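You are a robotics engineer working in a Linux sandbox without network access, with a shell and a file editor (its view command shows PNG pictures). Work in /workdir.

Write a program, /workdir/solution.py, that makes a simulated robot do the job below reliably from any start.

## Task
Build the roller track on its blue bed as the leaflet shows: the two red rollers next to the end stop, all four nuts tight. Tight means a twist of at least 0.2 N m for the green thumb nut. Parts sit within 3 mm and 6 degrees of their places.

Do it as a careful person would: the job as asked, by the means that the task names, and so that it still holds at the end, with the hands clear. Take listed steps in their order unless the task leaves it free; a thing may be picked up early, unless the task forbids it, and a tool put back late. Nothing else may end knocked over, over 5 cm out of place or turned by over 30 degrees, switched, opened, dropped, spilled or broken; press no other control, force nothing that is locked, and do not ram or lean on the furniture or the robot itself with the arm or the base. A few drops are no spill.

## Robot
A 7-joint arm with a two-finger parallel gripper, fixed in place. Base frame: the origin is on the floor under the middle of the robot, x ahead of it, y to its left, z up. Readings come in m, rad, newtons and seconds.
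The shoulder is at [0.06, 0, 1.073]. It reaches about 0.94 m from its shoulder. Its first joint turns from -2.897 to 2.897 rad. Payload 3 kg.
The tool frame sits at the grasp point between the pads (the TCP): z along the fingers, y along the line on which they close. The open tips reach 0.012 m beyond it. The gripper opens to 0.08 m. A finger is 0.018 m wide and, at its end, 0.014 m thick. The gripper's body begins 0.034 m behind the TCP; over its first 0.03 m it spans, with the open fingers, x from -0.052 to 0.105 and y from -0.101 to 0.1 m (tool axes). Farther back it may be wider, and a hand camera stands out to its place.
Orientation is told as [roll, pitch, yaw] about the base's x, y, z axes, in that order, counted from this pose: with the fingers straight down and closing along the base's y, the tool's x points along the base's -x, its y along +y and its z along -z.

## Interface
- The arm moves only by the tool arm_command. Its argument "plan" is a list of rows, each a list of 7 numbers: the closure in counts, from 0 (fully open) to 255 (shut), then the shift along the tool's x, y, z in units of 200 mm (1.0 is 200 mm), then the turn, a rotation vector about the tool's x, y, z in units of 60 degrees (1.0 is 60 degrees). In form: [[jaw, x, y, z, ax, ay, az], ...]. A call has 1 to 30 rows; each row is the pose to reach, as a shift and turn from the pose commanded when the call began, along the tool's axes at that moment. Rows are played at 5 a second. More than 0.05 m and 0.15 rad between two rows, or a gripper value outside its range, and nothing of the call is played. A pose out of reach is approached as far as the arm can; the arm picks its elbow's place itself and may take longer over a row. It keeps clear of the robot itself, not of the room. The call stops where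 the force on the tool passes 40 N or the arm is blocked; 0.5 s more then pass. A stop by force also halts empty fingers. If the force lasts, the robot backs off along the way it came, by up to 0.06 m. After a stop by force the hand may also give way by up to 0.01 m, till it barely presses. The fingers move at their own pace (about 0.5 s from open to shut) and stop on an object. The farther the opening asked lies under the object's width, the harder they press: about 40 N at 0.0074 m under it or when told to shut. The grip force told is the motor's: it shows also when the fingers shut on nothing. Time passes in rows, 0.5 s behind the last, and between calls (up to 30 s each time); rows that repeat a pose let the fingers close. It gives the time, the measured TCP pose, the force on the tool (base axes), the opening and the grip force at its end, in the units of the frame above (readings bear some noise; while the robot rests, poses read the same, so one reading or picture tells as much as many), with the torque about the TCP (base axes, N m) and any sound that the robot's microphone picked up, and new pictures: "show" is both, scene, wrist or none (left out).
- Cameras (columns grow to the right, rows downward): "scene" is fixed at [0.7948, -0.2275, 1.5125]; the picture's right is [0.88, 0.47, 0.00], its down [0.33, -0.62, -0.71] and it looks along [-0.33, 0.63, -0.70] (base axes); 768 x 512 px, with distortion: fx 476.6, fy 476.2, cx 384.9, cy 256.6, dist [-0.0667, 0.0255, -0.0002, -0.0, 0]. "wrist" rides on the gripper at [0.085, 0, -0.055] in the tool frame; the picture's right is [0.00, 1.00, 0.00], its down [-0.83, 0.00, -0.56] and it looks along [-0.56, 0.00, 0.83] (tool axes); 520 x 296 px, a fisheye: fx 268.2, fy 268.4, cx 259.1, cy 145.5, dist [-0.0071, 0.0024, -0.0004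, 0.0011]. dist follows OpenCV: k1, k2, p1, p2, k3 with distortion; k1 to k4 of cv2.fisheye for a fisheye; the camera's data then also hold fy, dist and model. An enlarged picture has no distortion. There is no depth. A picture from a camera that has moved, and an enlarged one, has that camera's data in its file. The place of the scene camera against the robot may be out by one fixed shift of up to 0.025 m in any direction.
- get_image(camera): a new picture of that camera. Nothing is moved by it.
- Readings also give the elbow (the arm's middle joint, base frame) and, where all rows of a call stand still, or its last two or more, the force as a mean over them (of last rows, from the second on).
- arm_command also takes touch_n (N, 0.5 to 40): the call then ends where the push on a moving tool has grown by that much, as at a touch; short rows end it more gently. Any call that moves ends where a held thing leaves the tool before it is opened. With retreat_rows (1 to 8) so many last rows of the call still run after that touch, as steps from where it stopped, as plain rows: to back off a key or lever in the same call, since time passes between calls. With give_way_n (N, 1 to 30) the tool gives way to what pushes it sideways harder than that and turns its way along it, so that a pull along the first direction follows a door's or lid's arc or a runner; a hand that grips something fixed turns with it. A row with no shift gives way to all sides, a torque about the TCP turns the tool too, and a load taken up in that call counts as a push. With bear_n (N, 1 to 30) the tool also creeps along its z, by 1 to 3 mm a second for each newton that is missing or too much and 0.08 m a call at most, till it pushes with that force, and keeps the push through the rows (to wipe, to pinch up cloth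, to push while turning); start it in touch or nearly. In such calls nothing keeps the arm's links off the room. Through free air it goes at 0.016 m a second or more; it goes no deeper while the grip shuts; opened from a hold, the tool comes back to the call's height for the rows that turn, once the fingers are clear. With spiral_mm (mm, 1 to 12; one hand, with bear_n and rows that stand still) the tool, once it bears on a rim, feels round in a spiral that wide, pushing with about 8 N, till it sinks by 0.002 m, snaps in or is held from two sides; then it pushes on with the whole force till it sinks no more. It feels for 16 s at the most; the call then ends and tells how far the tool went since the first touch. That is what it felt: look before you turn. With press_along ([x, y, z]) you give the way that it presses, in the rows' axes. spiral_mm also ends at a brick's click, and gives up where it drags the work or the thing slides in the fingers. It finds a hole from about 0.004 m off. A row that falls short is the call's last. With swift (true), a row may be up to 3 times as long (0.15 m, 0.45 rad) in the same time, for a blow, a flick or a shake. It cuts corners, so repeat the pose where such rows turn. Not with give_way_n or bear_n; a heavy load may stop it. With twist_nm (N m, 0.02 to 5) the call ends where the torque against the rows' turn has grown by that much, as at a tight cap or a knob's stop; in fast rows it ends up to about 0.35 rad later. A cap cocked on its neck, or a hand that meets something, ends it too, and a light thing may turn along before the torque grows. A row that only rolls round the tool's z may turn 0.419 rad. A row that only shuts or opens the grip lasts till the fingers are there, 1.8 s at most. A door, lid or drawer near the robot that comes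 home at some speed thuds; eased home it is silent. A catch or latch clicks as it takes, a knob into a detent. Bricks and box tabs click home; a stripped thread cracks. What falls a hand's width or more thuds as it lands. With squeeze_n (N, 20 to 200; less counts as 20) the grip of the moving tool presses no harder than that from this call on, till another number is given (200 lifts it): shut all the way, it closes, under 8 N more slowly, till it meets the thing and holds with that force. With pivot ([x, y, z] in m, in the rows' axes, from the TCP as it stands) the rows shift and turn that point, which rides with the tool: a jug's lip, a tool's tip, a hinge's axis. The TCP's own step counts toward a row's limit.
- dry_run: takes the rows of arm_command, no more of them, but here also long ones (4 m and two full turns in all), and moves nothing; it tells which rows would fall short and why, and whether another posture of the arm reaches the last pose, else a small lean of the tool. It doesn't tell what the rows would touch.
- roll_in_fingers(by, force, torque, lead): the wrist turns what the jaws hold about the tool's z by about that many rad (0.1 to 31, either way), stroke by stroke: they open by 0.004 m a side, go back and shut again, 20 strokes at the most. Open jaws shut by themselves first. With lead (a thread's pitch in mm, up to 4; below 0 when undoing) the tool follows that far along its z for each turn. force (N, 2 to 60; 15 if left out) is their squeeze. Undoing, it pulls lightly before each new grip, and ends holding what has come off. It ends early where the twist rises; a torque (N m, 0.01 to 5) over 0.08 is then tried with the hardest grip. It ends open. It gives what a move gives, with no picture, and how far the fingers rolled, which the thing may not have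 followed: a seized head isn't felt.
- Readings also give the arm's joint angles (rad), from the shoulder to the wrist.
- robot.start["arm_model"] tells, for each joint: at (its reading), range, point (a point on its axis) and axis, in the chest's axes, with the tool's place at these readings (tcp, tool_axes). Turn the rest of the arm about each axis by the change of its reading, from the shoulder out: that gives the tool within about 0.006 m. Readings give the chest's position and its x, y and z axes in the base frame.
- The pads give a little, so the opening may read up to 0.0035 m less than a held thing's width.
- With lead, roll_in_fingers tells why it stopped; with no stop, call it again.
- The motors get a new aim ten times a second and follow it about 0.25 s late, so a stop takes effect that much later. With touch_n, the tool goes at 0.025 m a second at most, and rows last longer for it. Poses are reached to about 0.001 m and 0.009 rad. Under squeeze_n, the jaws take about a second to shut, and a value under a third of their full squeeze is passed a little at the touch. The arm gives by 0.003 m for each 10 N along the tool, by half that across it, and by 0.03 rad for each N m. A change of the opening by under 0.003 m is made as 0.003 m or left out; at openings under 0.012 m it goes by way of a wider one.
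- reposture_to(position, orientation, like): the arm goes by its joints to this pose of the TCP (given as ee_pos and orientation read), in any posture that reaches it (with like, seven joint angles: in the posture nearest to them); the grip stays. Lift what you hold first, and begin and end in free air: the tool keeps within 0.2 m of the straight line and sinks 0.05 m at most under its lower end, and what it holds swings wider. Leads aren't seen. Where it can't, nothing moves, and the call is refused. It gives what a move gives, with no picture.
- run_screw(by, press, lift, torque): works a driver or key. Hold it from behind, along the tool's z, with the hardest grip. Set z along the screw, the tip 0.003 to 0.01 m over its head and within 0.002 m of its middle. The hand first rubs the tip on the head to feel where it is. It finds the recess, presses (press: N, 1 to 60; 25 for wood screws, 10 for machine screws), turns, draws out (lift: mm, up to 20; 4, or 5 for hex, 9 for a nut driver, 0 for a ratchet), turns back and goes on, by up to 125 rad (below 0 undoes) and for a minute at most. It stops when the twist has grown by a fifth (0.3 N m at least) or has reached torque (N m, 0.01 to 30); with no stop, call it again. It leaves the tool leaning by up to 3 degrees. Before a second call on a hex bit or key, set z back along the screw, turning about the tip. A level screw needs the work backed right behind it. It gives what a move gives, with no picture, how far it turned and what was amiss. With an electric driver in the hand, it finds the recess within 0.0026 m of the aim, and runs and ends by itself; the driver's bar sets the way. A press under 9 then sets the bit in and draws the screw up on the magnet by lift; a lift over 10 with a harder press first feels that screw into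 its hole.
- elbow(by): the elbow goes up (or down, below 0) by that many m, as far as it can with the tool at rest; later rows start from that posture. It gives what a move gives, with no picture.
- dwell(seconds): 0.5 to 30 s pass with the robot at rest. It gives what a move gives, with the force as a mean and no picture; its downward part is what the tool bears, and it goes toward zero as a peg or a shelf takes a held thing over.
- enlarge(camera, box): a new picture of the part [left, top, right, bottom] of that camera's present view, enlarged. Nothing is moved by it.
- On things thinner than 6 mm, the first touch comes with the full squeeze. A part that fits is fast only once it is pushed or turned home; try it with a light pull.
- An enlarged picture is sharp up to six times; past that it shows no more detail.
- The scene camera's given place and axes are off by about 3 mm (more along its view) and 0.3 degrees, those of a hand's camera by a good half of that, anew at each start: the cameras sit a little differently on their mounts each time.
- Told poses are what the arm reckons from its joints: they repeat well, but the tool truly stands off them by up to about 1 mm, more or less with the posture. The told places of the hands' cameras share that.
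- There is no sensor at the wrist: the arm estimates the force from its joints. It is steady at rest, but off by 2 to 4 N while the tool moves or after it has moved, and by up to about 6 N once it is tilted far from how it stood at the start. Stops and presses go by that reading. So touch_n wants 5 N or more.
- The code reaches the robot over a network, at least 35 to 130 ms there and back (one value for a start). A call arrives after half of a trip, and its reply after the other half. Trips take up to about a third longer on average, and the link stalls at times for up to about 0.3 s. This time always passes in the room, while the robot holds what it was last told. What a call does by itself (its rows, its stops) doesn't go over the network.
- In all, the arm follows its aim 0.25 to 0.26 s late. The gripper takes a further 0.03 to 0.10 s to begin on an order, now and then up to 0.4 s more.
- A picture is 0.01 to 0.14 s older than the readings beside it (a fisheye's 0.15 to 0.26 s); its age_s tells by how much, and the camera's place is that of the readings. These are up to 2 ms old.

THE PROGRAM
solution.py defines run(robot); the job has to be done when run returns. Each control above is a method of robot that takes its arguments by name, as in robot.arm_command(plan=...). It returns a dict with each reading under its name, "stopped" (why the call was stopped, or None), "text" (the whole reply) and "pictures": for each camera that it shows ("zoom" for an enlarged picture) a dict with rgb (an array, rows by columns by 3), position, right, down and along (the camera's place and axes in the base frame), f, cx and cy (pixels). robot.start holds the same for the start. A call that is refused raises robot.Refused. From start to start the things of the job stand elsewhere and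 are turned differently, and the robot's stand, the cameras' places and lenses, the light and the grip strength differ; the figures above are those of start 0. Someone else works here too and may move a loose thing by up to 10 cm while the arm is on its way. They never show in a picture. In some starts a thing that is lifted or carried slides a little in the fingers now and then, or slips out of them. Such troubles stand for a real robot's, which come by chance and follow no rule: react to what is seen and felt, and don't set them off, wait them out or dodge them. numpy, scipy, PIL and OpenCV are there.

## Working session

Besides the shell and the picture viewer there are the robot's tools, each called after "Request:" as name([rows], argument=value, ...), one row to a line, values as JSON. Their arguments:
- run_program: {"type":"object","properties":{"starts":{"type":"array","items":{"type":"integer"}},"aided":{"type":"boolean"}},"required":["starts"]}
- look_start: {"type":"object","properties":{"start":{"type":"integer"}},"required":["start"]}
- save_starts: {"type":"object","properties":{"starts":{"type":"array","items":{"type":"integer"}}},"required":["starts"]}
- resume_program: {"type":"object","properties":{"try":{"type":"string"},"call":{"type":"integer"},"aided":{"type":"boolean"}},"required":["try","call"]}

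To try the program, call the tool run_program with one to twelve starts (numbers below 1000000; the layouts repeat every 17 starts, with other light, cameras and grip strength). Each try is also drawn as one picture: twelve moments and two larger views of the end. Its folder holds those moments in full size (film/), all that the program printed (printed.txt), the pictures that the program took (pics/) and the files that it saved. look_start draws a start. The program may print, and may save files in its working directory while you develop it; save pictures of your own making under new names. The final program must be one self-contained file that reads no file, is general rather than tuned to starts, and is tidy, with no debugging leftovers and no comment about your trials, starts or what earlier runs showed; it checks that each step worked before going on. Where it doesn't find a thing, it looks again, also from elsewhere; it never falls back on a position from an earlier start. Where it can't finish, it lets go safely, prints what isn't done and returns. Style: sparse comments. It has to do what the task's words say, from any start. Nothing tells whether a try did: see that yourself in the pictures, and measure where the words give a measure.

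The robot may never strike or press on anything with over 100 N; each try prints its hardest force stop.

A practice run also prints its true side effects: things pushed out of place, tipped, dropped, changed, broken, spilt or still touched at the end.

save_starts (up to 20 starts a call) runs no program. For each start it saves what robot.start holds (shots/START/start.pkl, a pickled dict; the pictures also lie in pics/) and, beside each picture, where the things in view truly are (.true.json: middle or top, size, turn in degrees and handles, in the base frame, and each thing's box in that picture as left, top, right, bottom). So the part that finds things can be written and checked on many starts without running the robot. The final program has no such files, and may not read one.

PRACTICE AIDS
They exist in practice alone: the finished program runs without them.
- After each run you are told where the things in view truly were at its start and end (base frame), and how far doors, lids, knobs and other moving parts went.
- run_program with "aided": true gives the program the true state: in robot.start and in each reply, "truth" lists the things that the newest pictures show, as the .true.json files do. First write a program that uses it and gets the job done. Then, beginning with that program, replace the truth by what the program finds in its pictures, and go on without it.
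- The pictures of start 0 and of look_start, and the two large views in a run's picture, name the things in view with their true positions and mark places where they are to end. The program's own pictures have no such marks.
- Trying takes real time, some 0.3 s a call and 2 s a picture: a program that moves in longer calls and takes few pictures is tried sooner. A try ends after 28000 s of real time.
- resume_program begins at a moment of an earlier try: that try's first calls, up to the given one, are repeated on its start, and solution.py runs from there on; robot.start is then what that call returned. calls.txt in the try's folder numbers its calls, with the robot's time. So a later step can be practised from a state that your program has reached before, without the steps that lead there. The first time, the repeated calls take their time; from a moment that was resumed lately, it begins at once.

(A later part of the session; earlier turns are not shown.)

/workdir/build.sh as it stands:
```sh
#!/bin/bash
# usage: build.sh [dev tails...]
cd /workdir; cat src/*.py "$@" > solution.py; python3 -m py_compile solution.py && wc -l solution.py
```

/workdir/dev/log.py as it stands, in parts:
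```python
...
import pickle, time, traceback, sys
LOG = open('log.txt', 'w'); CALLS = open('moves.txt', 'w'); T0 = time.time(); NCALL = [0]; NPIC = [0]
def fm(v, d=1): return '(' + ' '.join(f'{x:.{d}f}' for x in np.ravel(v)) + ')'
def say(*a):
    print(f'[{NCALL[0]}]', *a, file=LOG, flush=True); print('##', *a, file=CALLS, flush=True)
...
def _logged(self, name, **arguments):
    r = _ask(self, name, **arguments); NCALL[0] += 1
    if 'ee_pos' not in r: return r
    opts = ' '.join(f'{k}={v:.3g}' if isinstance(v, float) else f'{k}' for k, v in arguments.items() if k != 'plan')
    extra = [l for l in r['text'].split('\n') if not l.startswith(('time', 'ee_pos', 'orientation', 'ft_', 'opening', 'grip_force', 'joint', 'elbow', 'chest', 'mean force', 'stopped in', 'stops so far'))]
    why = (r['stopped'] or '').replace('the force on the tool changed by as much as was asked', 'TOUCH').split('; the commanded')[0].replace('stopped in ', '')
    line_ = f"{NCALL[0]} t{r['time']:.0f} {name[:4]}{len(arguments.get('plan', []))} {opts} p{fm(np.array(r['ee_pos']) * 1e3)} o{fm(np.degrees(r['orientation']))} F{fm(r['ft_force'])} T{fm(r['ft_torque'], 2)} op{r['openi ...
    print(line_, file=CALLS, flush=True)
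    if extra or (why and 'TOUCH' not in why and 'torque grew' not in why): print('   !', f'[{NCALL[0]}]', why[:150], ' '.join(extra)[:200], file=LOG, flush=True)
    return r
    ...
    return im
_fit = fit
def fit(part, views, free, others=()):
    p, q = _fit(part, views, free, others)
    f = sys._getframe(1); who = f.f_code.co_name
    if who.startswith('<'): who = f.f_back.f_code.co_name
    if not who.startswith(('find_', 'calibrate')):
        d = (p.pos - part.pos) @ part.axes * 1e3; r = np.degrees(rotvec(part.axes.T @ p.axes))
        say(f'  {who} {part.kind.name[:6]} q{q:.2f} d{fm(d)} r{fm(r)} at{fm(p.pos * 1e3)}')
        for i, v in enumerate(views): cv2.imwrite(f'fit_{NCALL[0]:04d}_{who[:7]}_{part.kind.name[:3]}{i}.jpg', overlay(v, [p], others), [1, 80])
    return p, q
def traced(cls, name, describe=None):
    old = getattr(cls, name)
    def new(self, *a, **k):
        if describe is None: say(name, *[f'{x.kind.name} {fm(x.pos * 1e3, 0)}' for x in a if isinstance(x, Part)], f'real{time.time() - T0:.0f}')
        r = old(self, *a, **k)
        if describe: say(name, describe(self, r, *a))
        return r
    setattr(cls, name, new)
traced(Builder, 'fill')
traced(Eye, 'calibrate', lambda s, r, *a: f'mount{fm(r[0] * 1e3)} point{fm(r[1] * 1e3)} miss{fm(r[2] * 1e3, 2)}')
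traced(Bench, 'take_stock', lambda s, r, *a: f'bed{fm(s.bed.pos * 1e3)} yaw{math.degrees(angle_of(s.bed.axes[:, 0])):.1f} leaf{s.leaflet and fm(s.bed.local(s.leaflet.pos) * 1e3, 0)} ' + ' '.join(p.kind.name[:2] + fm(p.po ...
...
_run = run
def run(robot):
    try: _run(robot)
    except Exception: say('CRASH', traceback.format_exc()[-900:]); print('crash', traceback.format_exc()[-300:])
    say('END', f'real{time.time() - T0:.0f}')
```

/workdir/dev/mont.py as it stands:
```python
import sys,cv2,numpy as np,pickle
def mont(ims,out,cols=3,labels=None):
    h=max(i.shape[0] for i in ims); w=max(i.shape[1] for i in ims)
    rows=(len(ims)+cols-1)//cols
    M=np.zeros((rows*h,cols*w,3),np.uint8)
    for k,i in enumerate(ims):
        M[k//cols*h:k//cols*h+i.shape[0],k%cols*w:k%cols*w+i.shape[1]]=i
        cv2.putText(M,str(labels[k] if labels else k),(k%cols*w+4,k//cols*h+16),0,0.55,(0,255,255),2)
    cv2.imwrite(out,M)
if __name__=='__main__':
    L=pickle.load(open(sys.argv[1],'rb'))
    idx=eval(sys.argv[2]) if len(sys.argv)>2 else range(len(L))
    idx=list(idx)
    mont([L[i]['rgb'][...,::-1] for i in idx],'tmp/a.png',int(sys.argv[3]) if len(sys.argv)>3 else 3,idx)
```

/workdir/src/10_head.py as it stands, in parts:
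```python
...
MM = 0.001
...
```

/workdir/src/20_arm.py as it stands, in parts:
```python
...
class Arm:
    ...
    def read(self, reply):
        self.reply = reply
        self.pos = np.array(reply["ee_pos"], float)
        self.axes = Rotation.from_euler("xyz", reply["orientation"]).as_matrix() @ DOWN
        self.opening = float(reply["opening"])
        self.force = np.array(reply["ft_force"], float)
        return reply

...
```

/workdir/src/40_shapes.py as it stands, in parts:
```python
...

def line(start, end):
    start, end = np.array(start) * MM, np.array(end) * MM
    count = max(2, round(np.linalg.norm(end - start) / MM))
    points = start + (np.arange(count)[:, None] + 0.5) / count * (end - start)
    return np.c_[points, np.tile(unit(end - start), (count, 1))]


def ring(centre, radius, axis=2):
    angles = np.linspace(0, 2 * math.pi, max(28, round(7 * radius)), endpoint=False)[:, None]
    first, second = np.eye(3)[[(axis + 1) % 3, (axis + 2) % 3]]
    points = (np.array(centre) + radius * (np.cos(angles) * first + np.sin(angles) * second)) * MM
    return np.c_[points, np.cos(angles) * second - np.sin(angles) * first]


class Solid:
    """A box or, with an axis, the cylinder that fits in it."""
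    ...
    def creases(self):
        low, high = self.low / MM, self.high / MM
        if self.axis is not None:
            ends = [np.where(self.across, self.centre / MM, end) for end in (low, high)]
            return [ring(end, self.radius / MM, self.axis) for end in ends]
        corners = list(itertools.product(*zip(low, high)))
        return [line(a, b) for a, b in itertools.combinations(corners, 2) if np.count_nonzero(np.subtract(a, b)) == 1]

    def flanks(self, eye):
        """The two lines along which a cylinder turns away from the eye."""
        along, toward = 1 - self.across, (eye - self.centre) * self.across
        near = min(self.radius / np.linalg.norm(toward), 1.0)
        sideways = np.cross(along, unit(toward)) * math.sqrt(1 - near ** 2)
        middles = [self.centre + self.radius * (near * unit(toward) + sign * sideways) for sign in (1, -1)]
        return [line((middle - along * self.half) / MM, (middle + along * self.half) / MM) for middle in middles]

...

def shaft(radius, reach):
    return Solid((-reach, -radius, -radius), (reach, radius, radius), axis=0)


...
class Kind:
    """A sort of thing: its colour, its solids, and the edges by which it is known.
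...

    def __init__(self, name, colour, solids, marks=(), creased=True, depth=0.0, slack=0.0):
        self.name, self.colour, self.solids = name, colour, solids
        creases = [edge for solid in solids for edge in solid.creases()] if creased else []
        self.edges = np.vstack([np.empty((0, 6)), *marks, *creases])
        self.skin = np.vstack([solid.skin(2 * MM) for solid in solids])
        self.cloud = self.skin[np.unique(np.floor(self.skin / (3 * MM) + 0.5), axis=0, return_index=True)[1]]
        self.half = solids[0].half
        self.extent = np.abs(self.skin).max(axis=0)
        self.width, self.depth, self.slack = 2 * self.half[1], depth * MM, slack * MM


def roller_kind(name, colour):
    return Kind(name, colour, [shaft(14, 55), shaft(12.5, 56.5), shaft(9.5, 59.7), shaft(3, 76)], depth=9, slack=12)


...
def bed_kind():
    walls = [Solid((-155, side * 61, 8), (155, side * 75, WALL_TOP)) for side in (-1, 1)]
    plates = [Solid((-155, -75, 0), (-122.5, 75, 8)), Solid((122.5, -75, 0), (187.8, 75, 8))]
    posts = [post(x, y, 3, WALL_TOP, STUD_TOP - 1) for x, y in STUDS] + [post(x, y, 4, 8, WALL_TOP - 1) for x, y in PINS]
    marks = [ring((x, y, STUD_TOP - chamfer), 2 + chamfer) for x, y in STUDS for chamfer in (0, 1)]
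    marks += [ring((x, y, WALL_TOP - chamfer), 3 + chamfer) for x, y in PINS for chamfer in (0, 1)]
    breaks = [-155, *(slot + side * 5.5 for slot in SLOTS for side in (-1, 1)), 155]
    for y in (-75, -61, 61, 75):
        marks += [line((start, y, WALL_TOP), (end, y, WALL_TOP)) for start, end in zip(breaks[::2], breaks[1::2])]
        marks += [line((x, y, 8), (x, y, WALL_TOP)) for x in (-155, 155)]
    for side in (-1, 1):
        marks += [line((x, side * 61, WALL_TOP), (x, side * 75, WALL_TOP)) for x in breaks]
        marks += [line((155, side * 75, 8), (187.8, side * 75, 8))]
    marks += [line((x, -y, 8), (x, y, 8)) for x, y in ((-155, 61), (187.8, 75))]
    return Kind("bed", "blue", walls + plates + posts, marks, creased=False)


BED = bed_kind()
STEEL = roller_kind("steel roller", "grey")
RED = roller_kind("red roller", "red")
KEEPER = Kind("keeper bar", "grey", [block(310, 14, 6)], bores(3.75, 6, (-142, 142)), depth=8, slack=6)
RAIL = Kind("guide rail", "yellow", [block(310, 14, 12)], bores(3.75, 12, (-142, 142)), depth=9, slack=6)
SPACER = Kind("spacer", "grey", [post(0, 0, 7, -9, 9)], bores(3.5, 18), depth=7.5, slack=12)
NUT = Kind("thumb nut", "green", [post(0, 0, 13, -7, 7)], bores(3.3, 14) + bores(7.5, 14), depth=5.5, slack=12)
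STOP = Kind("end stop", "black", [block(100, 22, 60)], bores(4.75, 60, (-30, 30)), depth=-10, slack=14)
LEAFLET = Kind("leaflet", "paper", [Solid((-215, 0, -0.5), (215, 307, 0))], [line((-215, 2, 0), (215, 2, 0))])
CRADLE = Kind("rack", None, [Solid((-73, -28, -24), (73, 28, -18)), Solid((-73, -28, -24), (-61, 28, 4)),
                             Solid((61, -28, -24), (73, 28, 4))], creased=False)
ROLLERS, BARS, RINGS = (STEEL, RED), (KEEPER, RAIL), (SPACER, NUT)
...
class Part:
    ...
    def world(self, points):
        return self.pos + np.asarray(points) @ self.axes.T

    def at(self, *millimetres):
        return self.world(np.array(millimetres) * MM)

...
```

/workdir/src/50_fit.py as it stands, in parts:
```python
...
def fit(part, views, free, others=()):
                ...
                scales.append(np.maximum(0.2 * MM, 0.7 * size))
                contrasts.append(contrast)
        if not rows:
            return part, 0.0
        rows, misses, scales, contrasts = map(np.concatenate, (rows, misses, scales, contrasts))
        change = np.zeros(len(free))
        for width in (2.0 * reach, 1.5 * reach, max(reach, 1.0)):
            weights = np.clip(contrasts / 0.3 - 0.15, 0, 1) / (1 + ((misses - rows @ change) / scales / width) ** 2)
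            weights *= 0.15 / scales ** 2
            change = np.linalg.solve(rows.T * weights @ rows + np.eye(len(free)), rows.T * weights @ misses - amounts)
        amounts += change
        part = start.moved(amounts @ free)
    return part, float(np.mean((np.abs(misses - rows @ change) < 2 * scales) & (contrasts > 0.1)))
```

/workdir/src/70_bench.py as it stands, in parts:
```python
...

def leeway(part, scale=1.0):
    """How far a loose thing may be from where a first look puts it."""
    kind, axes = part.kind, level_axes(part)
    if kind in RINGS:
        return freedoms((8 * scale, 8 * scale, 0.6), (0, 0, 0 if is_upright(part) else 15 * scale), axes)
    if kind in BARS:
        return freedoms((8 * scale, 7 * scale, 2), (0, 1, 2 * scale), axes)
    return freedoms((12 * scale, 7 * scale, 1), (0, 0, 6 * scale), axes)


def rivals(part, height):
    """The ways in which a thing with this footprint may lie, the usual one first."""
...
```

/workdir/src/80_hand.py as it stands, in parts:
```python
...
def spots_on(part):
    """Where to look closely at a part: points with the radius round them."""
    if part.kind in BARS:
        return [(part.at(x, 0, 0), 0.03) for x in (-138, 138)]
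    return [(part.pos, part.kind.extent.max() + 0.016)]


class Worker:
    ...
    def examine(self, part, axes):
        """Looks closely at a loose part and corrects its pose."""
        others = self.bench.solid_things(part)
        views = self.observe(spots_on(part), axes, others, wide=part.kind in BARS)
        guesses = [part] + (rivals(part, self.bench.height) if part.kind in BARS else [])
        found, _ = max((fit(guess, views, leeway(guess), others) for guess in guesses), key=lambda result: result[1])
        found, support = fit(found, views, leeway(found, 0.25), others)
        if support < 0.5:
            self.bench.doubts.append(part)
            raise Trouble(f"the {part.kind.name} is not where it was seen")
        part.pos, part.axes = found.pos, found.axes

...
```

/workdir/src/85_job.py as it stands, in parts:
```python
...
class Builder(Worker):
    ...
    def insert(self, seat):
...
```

```bash
cd /workdir && cut -c1-260 runs/017_start7/log.txt | head -48; cut -c1-260 runs/017_start2/log.txt | head -9; cat > dev/m.py <<'E'
import sys,glob,cv2
sys.path.insert(0,'/workdir/dev')
from mont import mont
fs=[f for a in sys.argv[2:] for f in sorted(glob.glob(a))]
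mont([cv2.imread(f) for f in fs],'/workdir/tmp/a.png',int(sys.argv[1]),[f.split('/')[-1][4:-4] for f in fs])
E
ls runs/017_start7/fit* | tail -7; python3 dev/m.py 3 runs/017_start2/fit_*  $(ls runs/017_start7/fit* | tail -5)
```

```text
[21] take_stock bed(389.8 552.0 735.2) yaw-44.0 leaf(-13 141 5) th(414 315 746) th(625 412 746) th(535 334 746) th(797 421 746) sp(631 301 748) sp(476 317 748) sp(488 265 748) sp(691 423 748) real39
[49] calibrate mount(0.4 -1.7 -4.0 -3.0 -0.7 -1.1) point(475.3 317.1 758.5) miss(0.30 0.15 0.09 0.15 0.12 0.16 0.08 0.04 0.13 0.13 0.21 0.09 0.06 0.11)
[49] take_stock bed(388.0 549.1 739.5) yaw-44.1 leaf(-14 144 1) re(48 662 765) re(185 758 765) gu(256 446 758) gu(282 471 757) th(623 411 747) th(412 313 748) th(534 333 748) th(796 421 747) en(685 224 770) ke(232 421 754) ke(207 397 754) st(94 694 764) st(231
[49] fill steel roller (-115 0 34) real123
[51]   examine steel  q0.62 d(4.3 -10.3 2.6) r(0.0 0.0 0.1) at(-2.4 633.4 772.1)
[51]   examine steel  q0.63 d(-1.1 0.1 1.2) r(0.0 0.0 0.0) at(-1.9 632.5 773.3)
[58]   inspect_grip steel  q0.54 d(0.2 -0.9 -11.2) r(0.0 -0.9 -0.1) at(-1.7 633.4 843.1)
[58] grip lean0 yaw0.5 held(-0.4 -0.9 14.1) op26.7 grip41
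[63]   locate_bed bed q0.95 d(-0.4 0.3 -0.5) r(-0.0 0.0 0.1) at(387.9 549.6 740.0)
[65]   inspect_grip steel  q0.83 d(-2.2 0.1 2.5) r(0.0 -0.3 0.0) at(303.4 628.0 856.8)
[67] lower True off(0.0 0.0 -0.2) F(-0.1 -0.6 3.4)
[72]   is_seated steel  q0.94 d(0.6 0.4 -0.5) r(0.0 0.3 0.1) at(305.3 630.2 773.6)
[72] fill steel roller (-69 0 34) real166
[74]   examine steel  q0.68 d(2.3 -0.5 -1.2) r(0.0 0.0 0.7) at(92.8 696.4 762.9)
[74]   examine steel  q0.74 d(1.6 0.2 -2.1) r(0.0 0.0 -0.1) at(91.7 697.5 760.8)
[81]   inspect_grip steel  q0.52 d(-0.5 -0.1 -3.4) r(-0.0 -1.1 -0.0) at(91.8 696.4 850.4)
[81] grip lean0 yaw0.7 held(0.6 -0.1 6.0) op27.0 grip41
[86]   locate_bed bed q0.96 d(-0.0 0.5 -0.4) r(-0.0 0.0 0.0) at(388.2 550.0 740.1)
[88]   inspect_grip steel  q0.89 d(-1.4 -0.3 4.0) r(0.0 -0.1 0.1) at(337.6 596.7 858.0)
[90] lower True off(0.4 0.1 0.3) F(0.3 1.2 -0.2)
[95]   is_seated steel  q0.87 d(1.2 -0.1 -0.3) r(-0.0 -0.1 -0.3) at(339.4 598.6 773.8)
[95] fill steel roller (-23 0 34) real205
[97]   examine steel  q0.66 d(2.9 -0.2 -0.9) r(0.0 0.0 -0.6) at(138.1 728.8 763.0)
[97]   examine steel  q0.69 d(0.6 -0.0 -0.8) r(0.0 0.0 0.1) at(137.8 729.3 762.1)
[104]   inspect_grip steel  q0.52 d(-0.0 -0.4 -1.5) r(0.0 -3.0 -0.1) at(138.4 729.9 852.9)
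[104] grip lean0 yaw0.7 held(-0.3 -0.4 4.5) op27.0 grip41
[109]   locate_bed bed q0.89 d(0.3 -0.4 -0.2) r(-0.1 0.0 0.1) at(388.1 549.5 740.3)
[111]   inspect_grip steel  q0.85 d(-2.7 0.7 4.0) r(0.0 1.8 0.1) at(373.7 566.5 858.4)
[113] lower True off(0.7 0.1 -0.2) F(-0.9 0.8 3.4)
[118]   is_seated steel  q0.81 d(-0.3 0.2 -1.3) r(0.0 -0.0 -0.0) at(371.1 565.4 773.0)
[118] fill steel roller (23 0 34) real247
[120]   examine steel  q0.91 d(3.4 -1.5 -1.7) r(0.0 0.0 -0.1) at(230.0 794.2 762.7)
[120]   examine steel  q0.87 d(0.6 -0.0 -0.6) r(0.0 0.0 0.0) at(229.6 794.7 762.1)
[128]   inspect_grip steel  q0.52 d(0.1 -0.3 -0.9) r(0.0 -0.7 -0.0) at(230.0 794.2 853.1)
[128] grip lean10 yaw0.8 held(-10.0 -0.3 5.2) op27.0 grip41
[132]   locate_bed bed q0.92 d(-0.7 -0.3 -0.8) r(-0.1 0.0 -0.1) at(387.4 549.7 739.7)
[134]   inspect_grip steel  q0.73 d(-2.2 0.3 3.1) r(0.0 -0.3 -0.0) at(405.2 534.6 856.8)
[137]   inspect_grip steel  q0.84 d(-1.0 -0.1 0.3) r(0.0 1.0 -0.1) at(405.3 535.2 784.0)
   ! [138] row 3: it sank and bears again, or is held from two sides the tool went since the first touch: [-0.0022, -0.0026, -0.0103]
[139] lower True off(-0.9 -0.0 0.0) F(-0.5 0.2 1.4)
[144]   is_seated steel  q0.81 d(-1.5 -0.0 -3.2) r(-0.0 3.7 0.5) at(403.0 532.7 770.5)
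[144] CRASH Traceback (most recent call last):
  File "solution.py", line 1351, in run
    try: _run(robot)
         ~~~~^^^^^^^
  File "solution.py", line 1297, in run
    Builder(robot).build()
    ~~~~~~~~~~~~~~~~~~~~^^
[21] take_stock bed(574.9 370.0 740.0) yaw-43.3 leaf(52 164 0) th(841 271 747) th(790 243 747) th(805 117 747) th(728 2 747) sp(746 -129 749) sp(643 -24 749) sp(898 -62 749) sp(835 197 749) real40
[50] calibrate mount(-0.9 0.5 0.6 -4.8 3.0 -6.3) point(648.1 -22.4 758.2) miss(0.04 0.13 0.18 0.17 0.13 0.26 0.01 0.14 0.06 0.30 0.14 0.16 0.04 0.08)
[50] take_stock bed(577.2 373.0 739.3) yaw-43.5 leaf(52 160 1) re(446 647 764) re(324 532 764) gu(469 262 756) gu(496 286 755) th(843 274 747) th(808 119 747) th(792 244 747) th(731 3 747) en(780 -52 769) ke(443 239 752) ke(417 216 752) st(485 687 765) st(279 
[50] fill steel roller (-115 0 34) real125
[52]   examine steel  q0.46 d(2.9 5.0 0.0) r(0.0 0.0 -2.5) at(273.7 485.9 762.9)
[52]   examine steel  q0.46 d(-0.0 -0.0 0.0) r(0.0 0.0 0.0) at(273.7 485.9 763.0)
[52] CRASH Traceback (most recent call last):
  File "solution.py", line 1351, in run
    try: _run(robot)
runs/017_start7/fit_0128_inspect_ste0.jpg
runs/017_start7/fit_0132_locate__bed0.jpg
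runs/017_start7/fit_0132_locate__bed1.jpg
runs/017_start7/fit_0132_locate__bed2.jpg
runs/017_start7/fit_0134_inspect_ste0.jpg
runs/017_start7/fit_0137_inspect_ste0.jpg
runs/017_start7/fit_0144_is_seat_ste0.jpg
```

View /workdir/tmp/a.png

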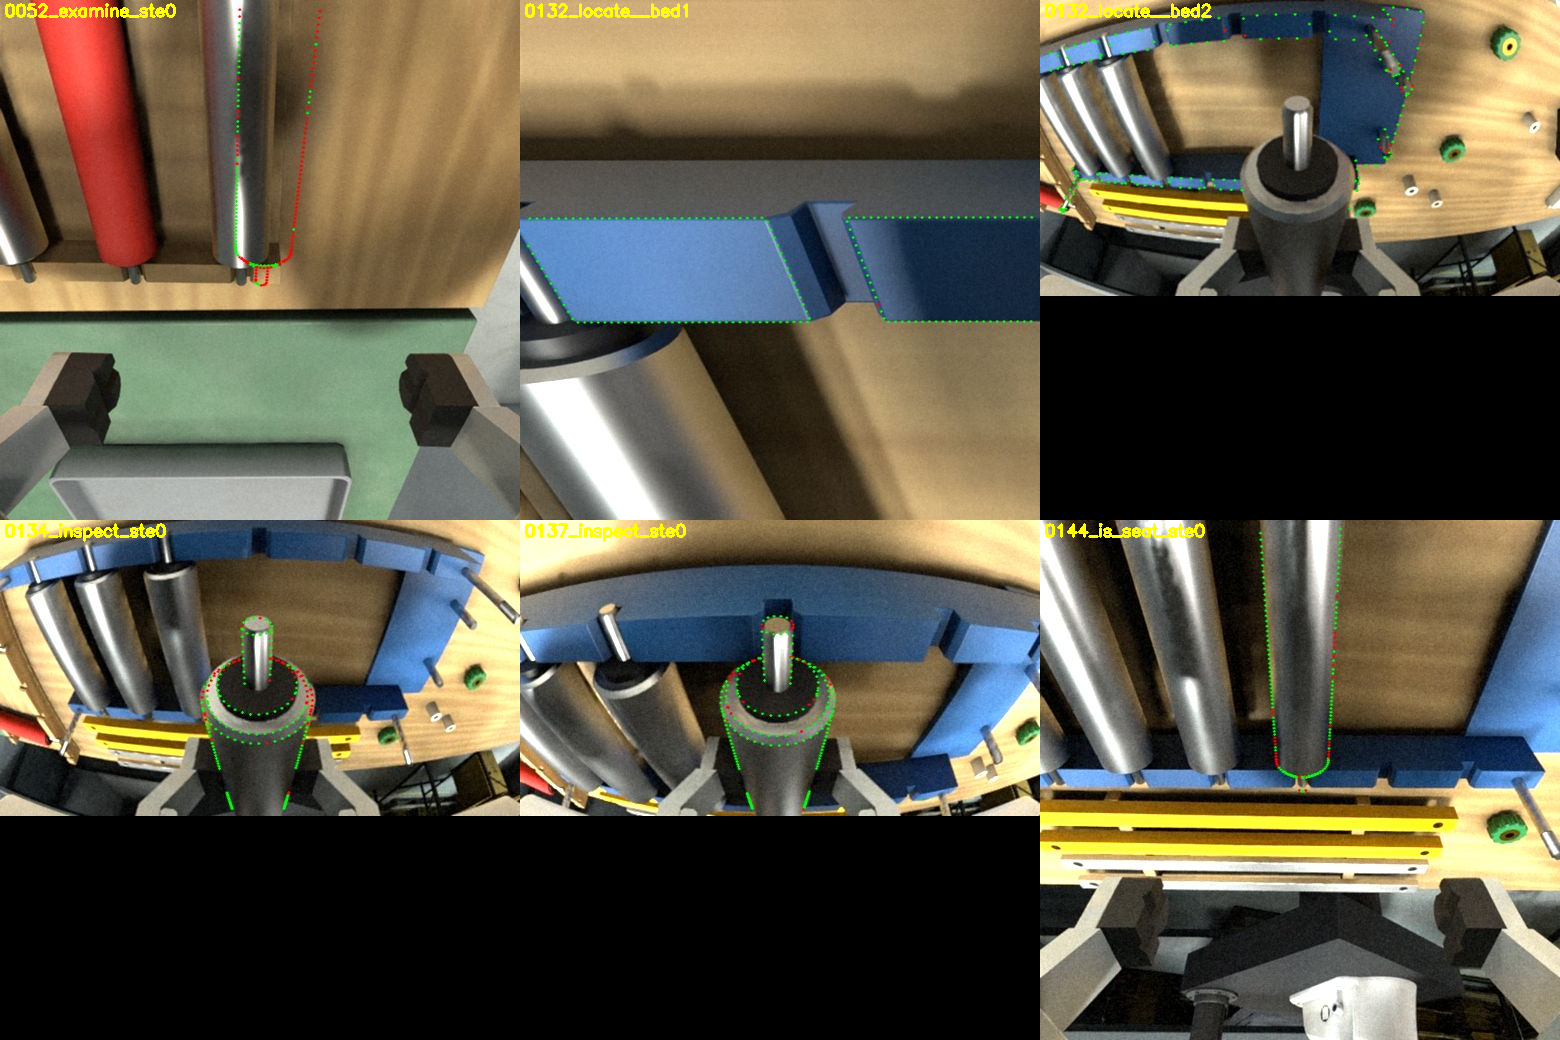

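```bash
cd /workdir && python3 - <<'E'
s=open('src/40_shapes.py').read()
s=s.replace('''def line(start, end):
    start, end = np.array(start) * MM, np.array(end) * MM
    count = max(2, round(np.linalg.norm(end - start) / MM))''','''def line(start, end, most=120):
    start, end = np.array(start) * MM, np.array(end) * MM
    count = int(np.clip(round(np.linalg.norm(end - start) / MM), 2, most))''')
s=s.replace("return [line((middle - along * self.half) / MM, (middle + along * self.half) / MM) for middle in middles]","return [line((middle - along * self.half) / MM, (middle + along * self.half) / MM, 50) for middle in middles]")
s=s.replace('''def shaft(radius, reach):
    return Solid((-reach, -radius, -radius), (reach, radius, radius), axis=0)''','''def shaft(radius, start, end):
    return Solid((start, -radius, -radius), (end, radius, radius), axis=0)''')
s=s.replace('''    return Kind(name, colour, [shaft(14, 55), shaft(12.5, 56.5), shaft(9.5, 59.7), shaft(3, 76)], depth=9, slack=12)''','''    body = shaft(14, -55, 55)
    shoulders, ends = ([shaft(radius, side * start, side * end) for side in (-1, 1) for radius, start, end in steps]
                       for steps in ([(12.5, 55, 56.5)], [(9.5, 56.5, 59.7), (3, 59.7, 76)]))
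    marks = [ring((side * 56.5, 0, 0), 12.5, axis=0) for side in (-1, 1)]
    return Kind(name, colour, [body, *shoulders, *ends], marks, creased=[body, *ends], depth=9, slack=12)''')
s=s.replace("creased=True, depth","creased=None, depth").replace("creases = [edge for solid in solids for edge in solid.creases()] if creased else []","creases = [edge for solid in (solids if creased is None else creased) for edge in solid.creases()]").replace("creased=False","creased=[]")
open('src/40_shapes.py','w').write(s)
s=open('src/50_fit.py').read()
s=s.replace("weights *= 0.15 / scales ** 2","weights *= 0.04 / scales ** 2")
open('src/50_fit.py','w').write(s)
s=open('src/80_hand.py').read()
s=s.replace('''    if part.kind in BARS:
        return [(part.at(x, 0, 0), 0.03) for x in (-138, 138)]
    return [(part.pos, part.kind.extent.max() + 0.016)]''','''    length, width, height = part.kind.extent
    if part.kind in RINGS:
        return [(part.pos, width + 0.018)]
    return [(part.world((side * (length - 0.015), 0, max(height - 0.014, 0))), width + 0.024) for side in (-1, 1)]''')
s=s.replace('''        found, _ = max((fit(guess, views, leeway(guess), others) for guess in guesses), key=lambda result: result[1])
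        found, support = fit(found, views, leeway(found, 0.25), others)
''','''        found, support = max((fit(guess, views, leeway(guess), others) for guess in guesses), key=lambda result: result[1])
''').replace("guesses = [part] + (rivals(part, self.bench.height) if part.kind in BARS else [])","guesses = rivals(part, self.bench.height)")
open('src/80_hand.py','w').write(s)
s=open('src/70_bench.py').read()
s=s.replace("def leeway(part, scale=1.0):","def leeway(part):").replace("8 * scale","8").replace("15 * scale","15").replace("7 * scale","7").replace("2 * scale","2").replace("6 * scale","6").replace("(12, 7, 1)","(12, 7, 0.6)")
open('src/70_bench.py','w').write(s)
s=open('dev/log.py').read()
s=s.replace('''    if 'ee_pos' not in r: return r
''','''    if r.get('truth'): TRUTH[0] = r['truth']
    if 'ee_pos' not in r: return r
''').replace("NPIC = [0]","TRUTH = [[]]; DUMP = open('fits.pkl', 'wb'); SEEN = {}")
s=s.replace('''_fit = fit
''','''_fit = fit
KINDS = {k.name: k for k in (BED, STEEL, RED, KEEPER, RAIL, SPACER, NUT, STOP, LEAFLET, CRADLE)}
def pack(p): return (p.kind.name, p.pos, p.axes, p.kind.solids[0].low[1] if p.kind.name == 'hand' else 0)
def vid(v):
    key = getattr(v, 'key', None)
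    if key is None:
        key = v.key = len(SEEN); SEEN[key] = 1
        pickle.dump(('rgb', key, cv2.imencode('.png', v.rgb)[1]), DUMP)
    d = {k: x for k, x in v.__dict__.items() if k not in ('rgb', 'blinds')}; d['blinds'] = [pack(b) for b in v.blinds]
    return d
def true_of(p, truth=None):
    word = {'bed': 'track bed', 'red roller': 'red brake'}.get(p.kind.name, p.kind.name)
    T = [np.array(t['centre']) for t in truth or TRUTH[0] if word in t['name'] and 'centre' in t]
    if p.kind is BED: T = [t - p.axes @ [0.0162, 0, 0.0435] for t in T]
    T = [t for t in T if np.linalg.norm(t - p.pos) < 0.03]
    return min(T, key=lambda t: np.linalg.norm(t - p.pos)) if T else None
def err(p):
    t = true_of(p)
    return '' if t is None else 'E' + fm((p.pos - t) @ p.axes * 1e3)
''')
s=s.replace('''    if not who.startswith(('find_', 'calibrate')):''','''    pickle.dump(('fit', NCALL[0], who, pack(part), [vid(v) for v in views], free, [pack(o) for o in others], pack(p), q, true_of(p, START[0] if who.startswith('find_') else None)), DUMP); DUMP.flush()
    if not who.startswith(('find_', 'calibrate')):''').replace("at{fm(p.pos * 1e3)}')","{err(p) or fm(p.pos * 1e3)}')")
s=s.replace("def run(robot):\n","START = [None]\ndef run(robot):\n    START[0] = robot.start.get('truth')\n").replace("say('CRASH', traceback.format_exc()[-900:]); print('crash', traceback.format_exc()[-300:])","say('CRASH', traceback.format_exc()[-500:]); print('crash', traceback.format_exc()[-80:])")
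open('dev/log.py','w').write(s)
E
cat > dev/lenient.py <<'E'
_seated = Builder.is_seated
Builder.is_seated = lambda s, seat: say('seated', _seated(s, seat)) or True
E
./build.sh dev/log.py dev/lenient.py
```

```text
1381 solution.py
```

Request:
run_program(starts=[7,9,15], aided=true)

```text
start 7: the program ran to its end; ended at 613 s after 296 calls; force stops 0; side effects: none; picture: runs/018_start7/film.png
truly, at the start (base frame, m): track bed middle [0.399, 0.538, 0.783], turned -44.0 degrees; steel roller middle [0.0, 0.63, 0.764], turned -145.0 degrees; steel roller middle [0.229, 0.791, 0.764], turned -145.0 degrees; steel roller middle [0.092, 0.695, 0.764], turned -145.0 degrees; steel roller middle [0.138, 0.727, 0.764], turned -145.0 degrees; red brake roller middle [0.046, 0.663, 0.764], turned -145.0 degrees; red brake roller middle [0.183, 0.759, 0.764], turned -145.0 degrees; keeper bar middle [0.206, 0.398, 0.753], turned -45.0 degrees; yellow guide rail middle [0.256, 0.447, 0.756], turned -45.0 degrees; keeper bar middle [0.231, 0.422, 0.753], turned -45.0 degrees; yellow guide rail middle [0.281, 0.472, 0.756], turned -45.0 degrees; short spacer middle [0.486, 0.265, 0.749], turned -107.0 degrees; short spacer middle [0.688, 0.423, 0.749], turned 108.0 degrees; short spacer middle [0.474, 0.317, 0.749], turned 95.0 degrees; short spacer middle [0.629, 0.3, 0.749], turned -13.0 degrees; end stop middle [0.684, 0.224, 0.77], turned 177.0 degrees
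truly, at the end (base frame, m): track bed middle [0.399, 0.538, 0.783], turned -44.0 degrees; steel roller middle [0.304, 0.63, 0.773], turned -44.0 degrees; steel roller middle [0.404, 0.534, 0.773], turned -44.0 degrees; steel roller middle [0.337, 0.597, 0.773], turned -44.0 degrees; steel roller middle [0.37, 0.566, 0.773], turned -44.0 degrees; red brake roller middle [0.437, 0.502, 0.773], turned -44.0 degrees; red brake roller middle [0.47, 0.47, 0.773], turned -44.0 degrees; keeper bar middle [0.34, 0.5, 0.781], turned -44.0 degrees; yellow guide rail middle [0.256, 0.447, 0.756], turned -45.0 degrees; keeper bar middle [0.433, 0.598, 0.781], turned -44.0 degrees; yellow guide rail middle [0.281, 0.473, 0.756], turned -45.0 degrees; short spacer middle [0.238, 0.599, 0.793], turned -61.0 degrees; short spacer middle [0.688, 0.423, 0.749], turned 108.0 degrees; short spacer middle [0.478, 0.312, 0.749], turned 96.0 degrees; short spacer middle [0.629, 0.3, 0.749], turned -13.0 degrees; end stop middle [0.684, 0.224, 0.77], turned 177.0 degrees
crash  stopped on its way up")
<run_path>.Trouble: the hand was stopped on its way up

start 9: the program ran to its end; ended at 201 s after 90 calls; force stops 0; side effects: rt roller2 is still touched; picture: runs/018_start9/film.png
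truly, at the start (base frame, m): track bed middle [0.51, 0.467, 0.783], turned -42.0 degrees; steel roller middle [0.176, 0.549, 0.764], turned -127.0 degrees; steel roller middle [0.346, 0.772, 0.764], turned -127.0 degrees; steel roller middle [0.244, 0.638, 0.764], turned -127.0 degrees; steel roller middle [0.278, 0.683, 0.764], turned -127.0 degrees; red brake roller middle [0.21, 0.594, 0.764], turned -127.0 degrees; red brake roller middle [0.312, 0.727, 0.764], turned -127.0 degrees; keeper bar middle [0.331, 0.302, 0.753], turned -54.0 degrees; yellow guide rail middle [0.388, 0.342, 0.756], turned -54.0 degrees; keeper bar middle [0.359, 0.322, 0.753], turned -54.0 degrees; yellow guide rail middle [0.417, 0.363, 0.756], turned -54.0 degrees; short spacer middle [0.735, 0.289, 0.749], turned -124.0 degrees; short spacer middle [0.826, 0.125, 0.749], turned -79.0 degrees; short spacer middle [0.757, 0.343, 0.749], turned -44.0 degrees; short spacer middle [0.512, 0.197, 0.749], turned 117.0 degrees; end stop middle [0.571, 0.123, 0.77], turned -130.0 degrees
truly, at the end (base frame, m): track bed middle [0.509, 0.467, 0.783], turned -42.0 degrees; steel roller middle [0.412, 0.555, 0.773], turned -42.0 degrees; steel roller middle [0.346, 0.772, 0.764], turned -127.0 degrees; steel roller middle [0.446, 0.524, 0.854], turned -40.0 degrees; steel roller middle [0.278, 0.683, 0.764], turned -127.0 degrees; red brake roller middle [0.21, 0.595, 0.764], turned -127.0 degrees; red brake roller middle [0.312, 0.728, 0.764], turned -127.0 degrees; keeper bar middle [0.331, 0.302, 0.753], turned -54.0 degrees; yellow guide rail middle [0.388, 0.342, 0.756], turned -54.0 degrees; keeper bar middle [0.359, 0.322, 0.753], turned -54.0 degrees; yellow guide rail middle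 [0.417, 0.363, 0.756], turned -54.0 degrees; short spacer middle [0.735, 0.289, 0.749], turned -124.0 degrees; short spacer middle [0.826, 0.125, 0.749], turned -79.0 degrees; short spacer middle [0.757, 0.343, 0.749], turned -44.0 degrees; short spacer middle [0.512, 0.197, 0.749], turned 117.0 degrees; end stop middle [0.571, 0.123, 0.77], turned -130.0 degrees
crash n the fingers")
<run_path>.Trouble: the steel roller has shifted in the fingers

start 15: the program ran to its end; ended at 259 s after 122 calls; force stops 0; side effects: none; picture: runs/018_start15/film.png
truly, at the start (base frame, m): track bed middle [0.456, 0.431, 0.783], turned -39.0 degrees; steel roller middle [0.148, 0.595, 0.764], turned -135.0 degrees; steel roller middle [0.345, 0.794, 0.764], turned -135.0 degrees; steel roller middle [0.227, 0.675, 0.764], turned -135.0 degrees; steel roller middle [0.267, 0.715, 0.764], turned -135.0 degrees; red brake roller middle [0.188, 0.635, 0.764], turned -135.0 degrees; red brake roller middle [0.306, 0.754, 0.764], turned -135.0 degrees; keeper bar middle [0.327, 0.239, 0.753], turned -47.0 degrees; yellow guide rail middle [0.377, 0.287, 0.756], turned -47.0 degrees; keeper bar middle [0.352, 0.263, 0.753], turned -47.0 degrees; yellow guide rail middle [0.404, 0.312, 0.756], turned -47.0 degrees; short spacer middle [0.765, 0.223, 0.749], turned -38.0 degrees; short spacer middle [0.675, 0.186, 0.749], turned -115.0 degrees; short spacer middle [0.634, 0.303, 0.749], turned -110.0 degrees; short spacer middle [0.45, 0.101, 0.749], turned -64.0 degrees; end stop middle [0.7, 0.051, 0.77], turned -8.0 degrees
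truly, at the end (base frame, m): track bed middle [0.456, 0.431, 0.783], turned -39.0 degrees; steel roller middle [0.353, 0.512, 0.773], turned 141.0 degrees; steel roller middle [0.346, 0.794, 0.764], turned -135.0 degrees; steel roller middle [0.389, 0.484, 0.773], turned 141.0 degrees; steel roller middle [0.426, 0.456, 0.773], turned 142.0 degrees; red brake roller middle [0.188, 0.635, 0.764], turned -135.0 degrees; red brake roller middle [0.306, 0.755, 0.764], turned -135.0 degrees; keeper bar middle [0.327, 0.239, 0.753], turned -47.0 degrees; yellow guide rail middle [0.377, 0.287, 0.756], turned -47.0 degrees; keeper bar middle [0.352, 0.263, 0.753], turned -47.0 degrees; yellow guide rail middle [0.404, 0.312, 0.756], turned -47.0 degrees; short spacer middle [0.765, 0.223, 0.749], turned -38.0 degrees; short spacer middle [0.675, 0.186, 0.749], turned -115.0 degrees; short spacer middle [0.634, 0.303, 0.749], turned -110.0 degrees; short spacer middle [0.45, 0.101, 0.749], turned -64.0 degrees; end stop middle [0.7, 0.051, 0.77], turned -8.0 degrees
crash seat.kind.name} can be taken")
<run_path>.Trouble: no steel roller can be taken
```

```bash
cd /workdir; grep -v "locate_bed\|take_stock" runs/018_start7/log.txt | cut -c1-120 | sed -n '1,16p;40,100p'; echo; grep -v take_stock runs/018_start9/log.txt | cut -c1-120 | head -24
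```

```text
[49] calibrate mount(0.5 -1.8 -3.9 -3.1 -1.2 -0.9) point(475.3 317.1 758.6) miss(0.29 0.24 0.18 0.10 0.09 0.20 0.05 0.08
[49] fill steel roller (-115 0 34) real144
[52]   examine steel  q0.83 d(0.0 0.0 0.2) r(0.0 0.0 -0.5) E(-0.8 -1.6 0.9)
[52]   examine steel  q0.69 d(5.0 -0.4 0.1) r(0.0 0.0 -0.9) E(4.3 -2.0 -9.2)
[59]   inspect_grip steel  q0.81 d(0.2 -0.8 -0.9) r(0.0 -0.5 0.3) E(-0.5 -1.0 -0.2)
[59] grip lean0 yaw0.5 held(-0.5 -0.8 3.7) op27.0 grip41
[65]   inspect_grip steel  q0.83 d(-0.5 0.7 -0.5) r(-0.0 -0.1 -0.3) E(-1.3 0.2 -0.1)
[68] lower True off(0.1 0.5 -1.9) F(0.3 -0.1 1.4)
[74]   is_seated steel  q0.93 d(0.1 0.2 -1.4) r(-0.0 0.7 0.2) E(1.3 -0.5 0.3)
[74] seated True
[74] fill steel roller (-69 0 34) real190
[77]   examine steel  q0.81 d(0.2 -0.1 0.2) r(0.0 0.0 -0.1) E(-1.2 -1.1 0.8)
[77]   examine steel  q0.69 d(5.2 -0.0 0.2) r(0.0 0.0 -0.0) E(3.8 -1.1 -9.2)
[85]   inspect_grip steel  q0.87 d(0.5 -0.8 -0.3) r(0.0 -0.5 0.3) E(-0.8 -0.4 0.3)
[85] grip lean0 yaw0.7 held(-0.7 -0.8 3.1) op27.0 grip40
[91]   inspect_grip steel  q0.54 d(0.2 0.3 -2.5) r(-0.0 -1.6 -0.1) E(-0.7 -0.2 -1.7)
[153] fill red roller (69 0 34) real322
[156]   examine red ro q0.84 d(0.6 -1.0 0.2) r(0.0 0.0 -0.1) E(-0.6 -1.2 0.8)
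[156]   examine red ro q0.62 d(5.6 -0.5 0.2) r(0.0 0.0 0.4) E(4.4 -0.7 -9.2)
[164]   inspect_grip red ro q0.80 d(0.1 -0.8 -0.8) r(-0.0 -0.3 0.3) E(-1.1 -0.9 0.1)
[164] grip lean0 yaw0.6 held(-0.5 -0.8 3.9) op27.0 grip41
[170]   inspect_grip red ro q0.54 d(-0.2 0.3 -3.3) r(-0.0 -1.1 -0.1) E(-0.2 -0.2 -3.3)
[173] lower True off(0.2 0.4 -1.9) F(0.6 2.0 -0.5)
[179]   is_seated red ro q0.93 d(0.5 -0.5 -0.5) r(0.0 0.9 -0.0) E(0.6 -0.8 0.2)
[179] seated True
[179] fill red roller (115 0 34) real361
[182]   examine red ro q0.85 d(0.6 -1.4 0.2) r(0.0 0.0 -0.1) E(-0.9 -0.7 0.8)
[182]   examine red ro q0.62 d(5.6 -0.9 0.1) r(0.0 0.0 0.2) E(4.2 -0.2 -9.3)
[189]   inspect_grip red ro q0.83 d(0.2 -0.6 -0.6) r(-0.0 -0.6 0.2) E(-0.4 -0.2 0.1)
[189] grip lean0 yaw0.8 held(-0.6 -0.6 3.6) op27.0 grip41
[195]   inspect_grip red ro q0.47 d(-0.1 0.4 -3.2) r(-0.0 -1.1 -0.1) E(-0.6 -0.5 -2.6)
[197] lower True off(0.1 -0.1 -1.4) F(0.7 0.9 1.8)
[203]   is_seated red ro q0.92 d(0.5 -0.3 -0.8) r(0.0 1.0 0.1) E(0.9 -0.6 0.0)
[203] seated True
[203] fill keeper bar (0 -68 41) real397
[207]   examine keeper q0.94 d(1.4 -0.7 -0.9) r(-0.0 -0.2 0.1) E(-0.3 -1.0 -0.3)
[207]   examine keeper q0.81 d(3.0 -0.7 2.9) r(-0.0 0.2 0.1) E(1.4 -1.0 -6.5)
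[207]   examine keeper q0.60 d(4.1 -0.2 -9.4) r(0.0 0.1 -0.4) E(2.5 -5.6 -9.0)
[215]   inspect_grip keeper q0.84 d(-0.6 -0.2 3.6) r(0.0 0.6 -0.0) E(-0.4 0.6 3.7)
[215] grip lean10 yaw1.1 held(0.2 -0.2 -0.0) op13.4 grip41
[221]   inspect_grip keeper q0.56 d(0.4 -0.3 -2.0) r(-0.0 -0.4 0.1) E(-0.3 -0.2 1.1)
[225] lower True off(0.3 0.1 10.3) F(0.6 0.2 -0.3)
[232]   is_seated keeper q0.95 d(-0.1 0.4 -0.8) r(0.0 0.4 -0.0) E(-0.6 1.4 -1.0)
[232] seated True
[232] fill keeper bar (0 68 41) real437
[236]   examine keeper q0.92 d(0.6 -1.1 -1.1) r(-0.0 -0.3 0.1) E(-0.5 -1.5 -0.5)
[236]   examine keeper q0.85 d(1.7 -1.1 1.6) r(-0.0 0.2 0.1) E(0.6 -1.5 -7.8)
[236]   examine keeper q0.52 d(1.7 0.3 -2.9) r(0.0 0.1 0.3) E(0.6 -5.1 -2.4)
[243]   inspect_grip keeper q0.52 d(-0.0 -0.5 -0.1) r(0.0 0.1 0.2) E(-0.5 -0.2 -0.9)
[243] grip lean0 yaw1.2 held(-0.6 -0.5 4.2) op12.9 grip41
[249]   inspect_grip keeper q0.71 d(-0.0 -0.3 -0.9) r(-0.0 -0.1 0.1) E(-0.7 -0.3 -1.5)
[252]   inspect_grip keeper q0.80 d(-0.0 -0.2 -1.4) r(-0.0 -0.2 0.1) E(-0.2 -1.2 -3.4)
   ! [253] row 3: it sank and bears again, or is held from two sides the tool went since the first touch: [-0.0003, -0.0
[254] lower True off(0.6 -0.8 5.4) F(0.3 0.2 -1.2)
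[261]   is_seated keeper q0.97 d(-0.6 -0.3 -0.9) r(-0.0 0.2 -0.1) E(0.2 1.7 -0.7)
[261] seated True
[261] fill spacer (-142 -68 53) real493
[263]   examine spacer q1.00 d(0.4 0.8 0.0) r(0.0 0.0 0.0) E(0.7 -0.1 0.6)
[270]   inspect_grip spacer q0.62 d(-0.0 -0.1 -0.1) r(0.0 0.0 0.0) E(-0.1 0.1 0.4)
[270] grip lean0 yaw1.5 held(-0.2 -0.1 4.7) op13.3 grip41
[275]   inspect_grip spacer q1.00 d(-0.0 -0.2 -0.5) r(0.0 -0.1 0.0) E(-0.3 -0.2 -0.1)
[278]   inspect_grip spacer q0.98 d(-0.0 -0.1 0.3) r(0.0 -0.2 0.0) E(-0.2 0.1 -0.0)
   ! [279] row 3: it sank and bears again, or is held from two sides the tool went since the first touch: [-0.0003, 0.00
[280] lower True off(-0.6 -0.0 -0.8) F(0.6 -0.1 3.2)
[285]   is_seated spacer q0.98 d(-0.3 0.7 -0.4) r(0.0 0.0 0.0) E(0.3 0.7 0.1)
[285] seated True
[285] fill spacer (-142 68 53) real554
[287]   examine spacer q1.00 d(0.3 0.9 -0.0) r(0.0 0.0 0.0) E(1.1 0.1 0.6)
   ! [296] row 15: the held thing left the tool 
[296] CRASH self, *a, **k)
  File "solution.py", line 1283, in fill
    self.fetch(seat)
    ~~~~~~~~~~^^^^^^
  File "solution.py", line 1234, in fetch
    return self.grip(part, *hold)
           ~~~~~~~~~^^^^^^^^^^^^^
  File "solution.py", line 1364, in new

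[50] calibrate mount(-0.2 -1.0 1.3 0.2 2.0 -3.7) point(513.0 196.4 758.5) miss(0.07 0.13 0.21 0.26 0.11 0.14 0.06 0.08 0
[50] fill steel roller (-115 0 34) real155
[53]   examine steel  q0.86 d(4.5 -8.6 0.3) r(0.0 0.0 -1.3) E(-1.9 -0.2 0.8)
[53]   examine steel  q0.61 d(9.8 -9.7 0.2) r(0.0 0.0 -1.6) E(3.4 -1.2 -9.3)
[60]   inspect_grip steel  q0.90 d(0.4 -0.6 -0.7) r(0.0 -0.2 0.2) E(-1.6 -0.6 -0.3)
[60] grip lean0 yaw1.1 held(-0.3 -0.6 3.4) op26.9 grip39
[64]   locate_bed bed q0.84 d(0.5 -0.1 -0.0) r(-0.0 -0.0 -0.0) E(1.3 -0.4 1.0)
[66]   inspect_grip steel  q0.88 d(0.4 0.9 0.5) r(-0.0 -0.2 -0.4) E(-0.9 0.7 1.0)
[68] lower True off(0.0 1.3 -0.3) F(1.2 0.4 -1.2)
[74]   is_seated steel  q0.95 d(-0.3 0.4 -0.6) r(-0.0 0.5 0.2) E(0.8 -1.4 0.9)
[74] seated True
[74] fill steel roller (-69 0 34) real200
[77]   examine steel  q0.83 d(0.4 -0.9 0.1) r(0.0 0.0 -0.3) E(-1.7 -0.6 0.7)
[77]   examine steel  q0.64 d(5.4 -1.3 0.2) r(0.0 0.0 -0.8) E(3.2 -1.0 -9.3)
[84]   inspect_grip steel  q0.88 d(0.3 -0.6 -0.4) r(0.0 -0.4 0.2) E(-1.6 0.1 0.3)
[84] grip lean0 yaw1.2 held(-0.2 -0.6 3.1) op26.9 grip39
[88]   locate_bed bed q0.95 d(-1.5 0.4 -0.9) r(-0.0 -0.0 0.1) E(0.6 0.7 0.1)
[90]   inspect_grip steel  q0.37 d(0.0 0.2 2.5) r(-0.0 -0.3 -0.1) E(-1.1 -0.6 3.2)
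[90] CRASH bed([seat]), spin, entry, 9 * MM if seat.kind is NUT else 1.6 * MM):
       ~~~~~~~~~~^^^^^^^^^^^^^^^^^^^^^^^^^^^^^^^^^^^^^^^^^^^^^^^^^^^^^^^^^^^^^^^^^^^^^^^^^^^^^^
  File "solution.py", line 1364, in new
    r = old(self, *a, **k)
  File "solution.py", line 1138, in lower
    self.inspect_grip()
```

```bash
cd /workdir && python3 dev/m.py 3 runs/018_start9/fit_0084* runs/018_start9/fit_0090* runs/018_start7/fit_0195*  runs/018_start7/fit_0215* runs/018_start7/fit_0221* runs/018_start7/fit_0243* runs/018_start7/fit_0270* runs/018_start7/fit_0275* runs/018_start7/fit_0274*0.jpg; sed -n '/^28[89] /,$p' runs/018_start7/moves.txt | cut -c1-170 | head -9
```

```text
288 t595 arm_3  p(454.4 350.6 851.5) o(-0.4 -0.3 120.0) F(0.5 0.6 -0.2) T(0.02 0.09 0.07) op26.3/0  
289 t597 arm_6  p(475.2 317.4 852.6) o(0.2 0.0 120.0) F(-0.1 1.6 -1.1) T(-0.15 0.17 -0.02) op26.3/0  
290 t602 arm_18 touch_n=6 p(475.1 316.4 777.2) o(0.2 0.0 120.0) F(1.1 -0.4 0.4) T(-0.11 0.24 -0.11) op26.3/0  
291 t603 arm_4  p(474.7 317.7 776.3) o(0.2 0.0 120.0) F(0.6 -0.7 0.2) T(0.05 0.19 -0.11) op26.3/0  
292 t604 arm_4  p(475.7 316.9 776.2) o(-0.2 0.2 120.0) F(0.7 0.5 -0.1) T(-0.10 0.07 -0.13) op26.3/0  
293 t606 arm_4  p(474.7 317.0 777.4) o(0.2 0.0 120.0) F(0.9 0.1 -0.5) T(-0.02 0.11 -0.28) op26.3/0  
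294 t608 arm_7 touch_n=6 p(474.9 316.9 754.9) o(0.2 0.0 120.0) F(0.5 0.2 0.0) T(0.09 0.06 -0.15) op26.3/0  
295 t609 arm_3 squeeze_n=200 p(474.9 316.9 755.0) o(0.2 0.0 120.0) F(0.4 0.2 0.0) T(0.09 0.05 -0.15) op12.5/41  
296 t613 arm_23 touch_n=15 p(474.9 317.1 823.6) o(0.2 0.0 119.9) F(0.6 0.0 -0.4) T(-0.14 0.25 -0.29) op0.0/30 row 15: the held thing left the tool 
```

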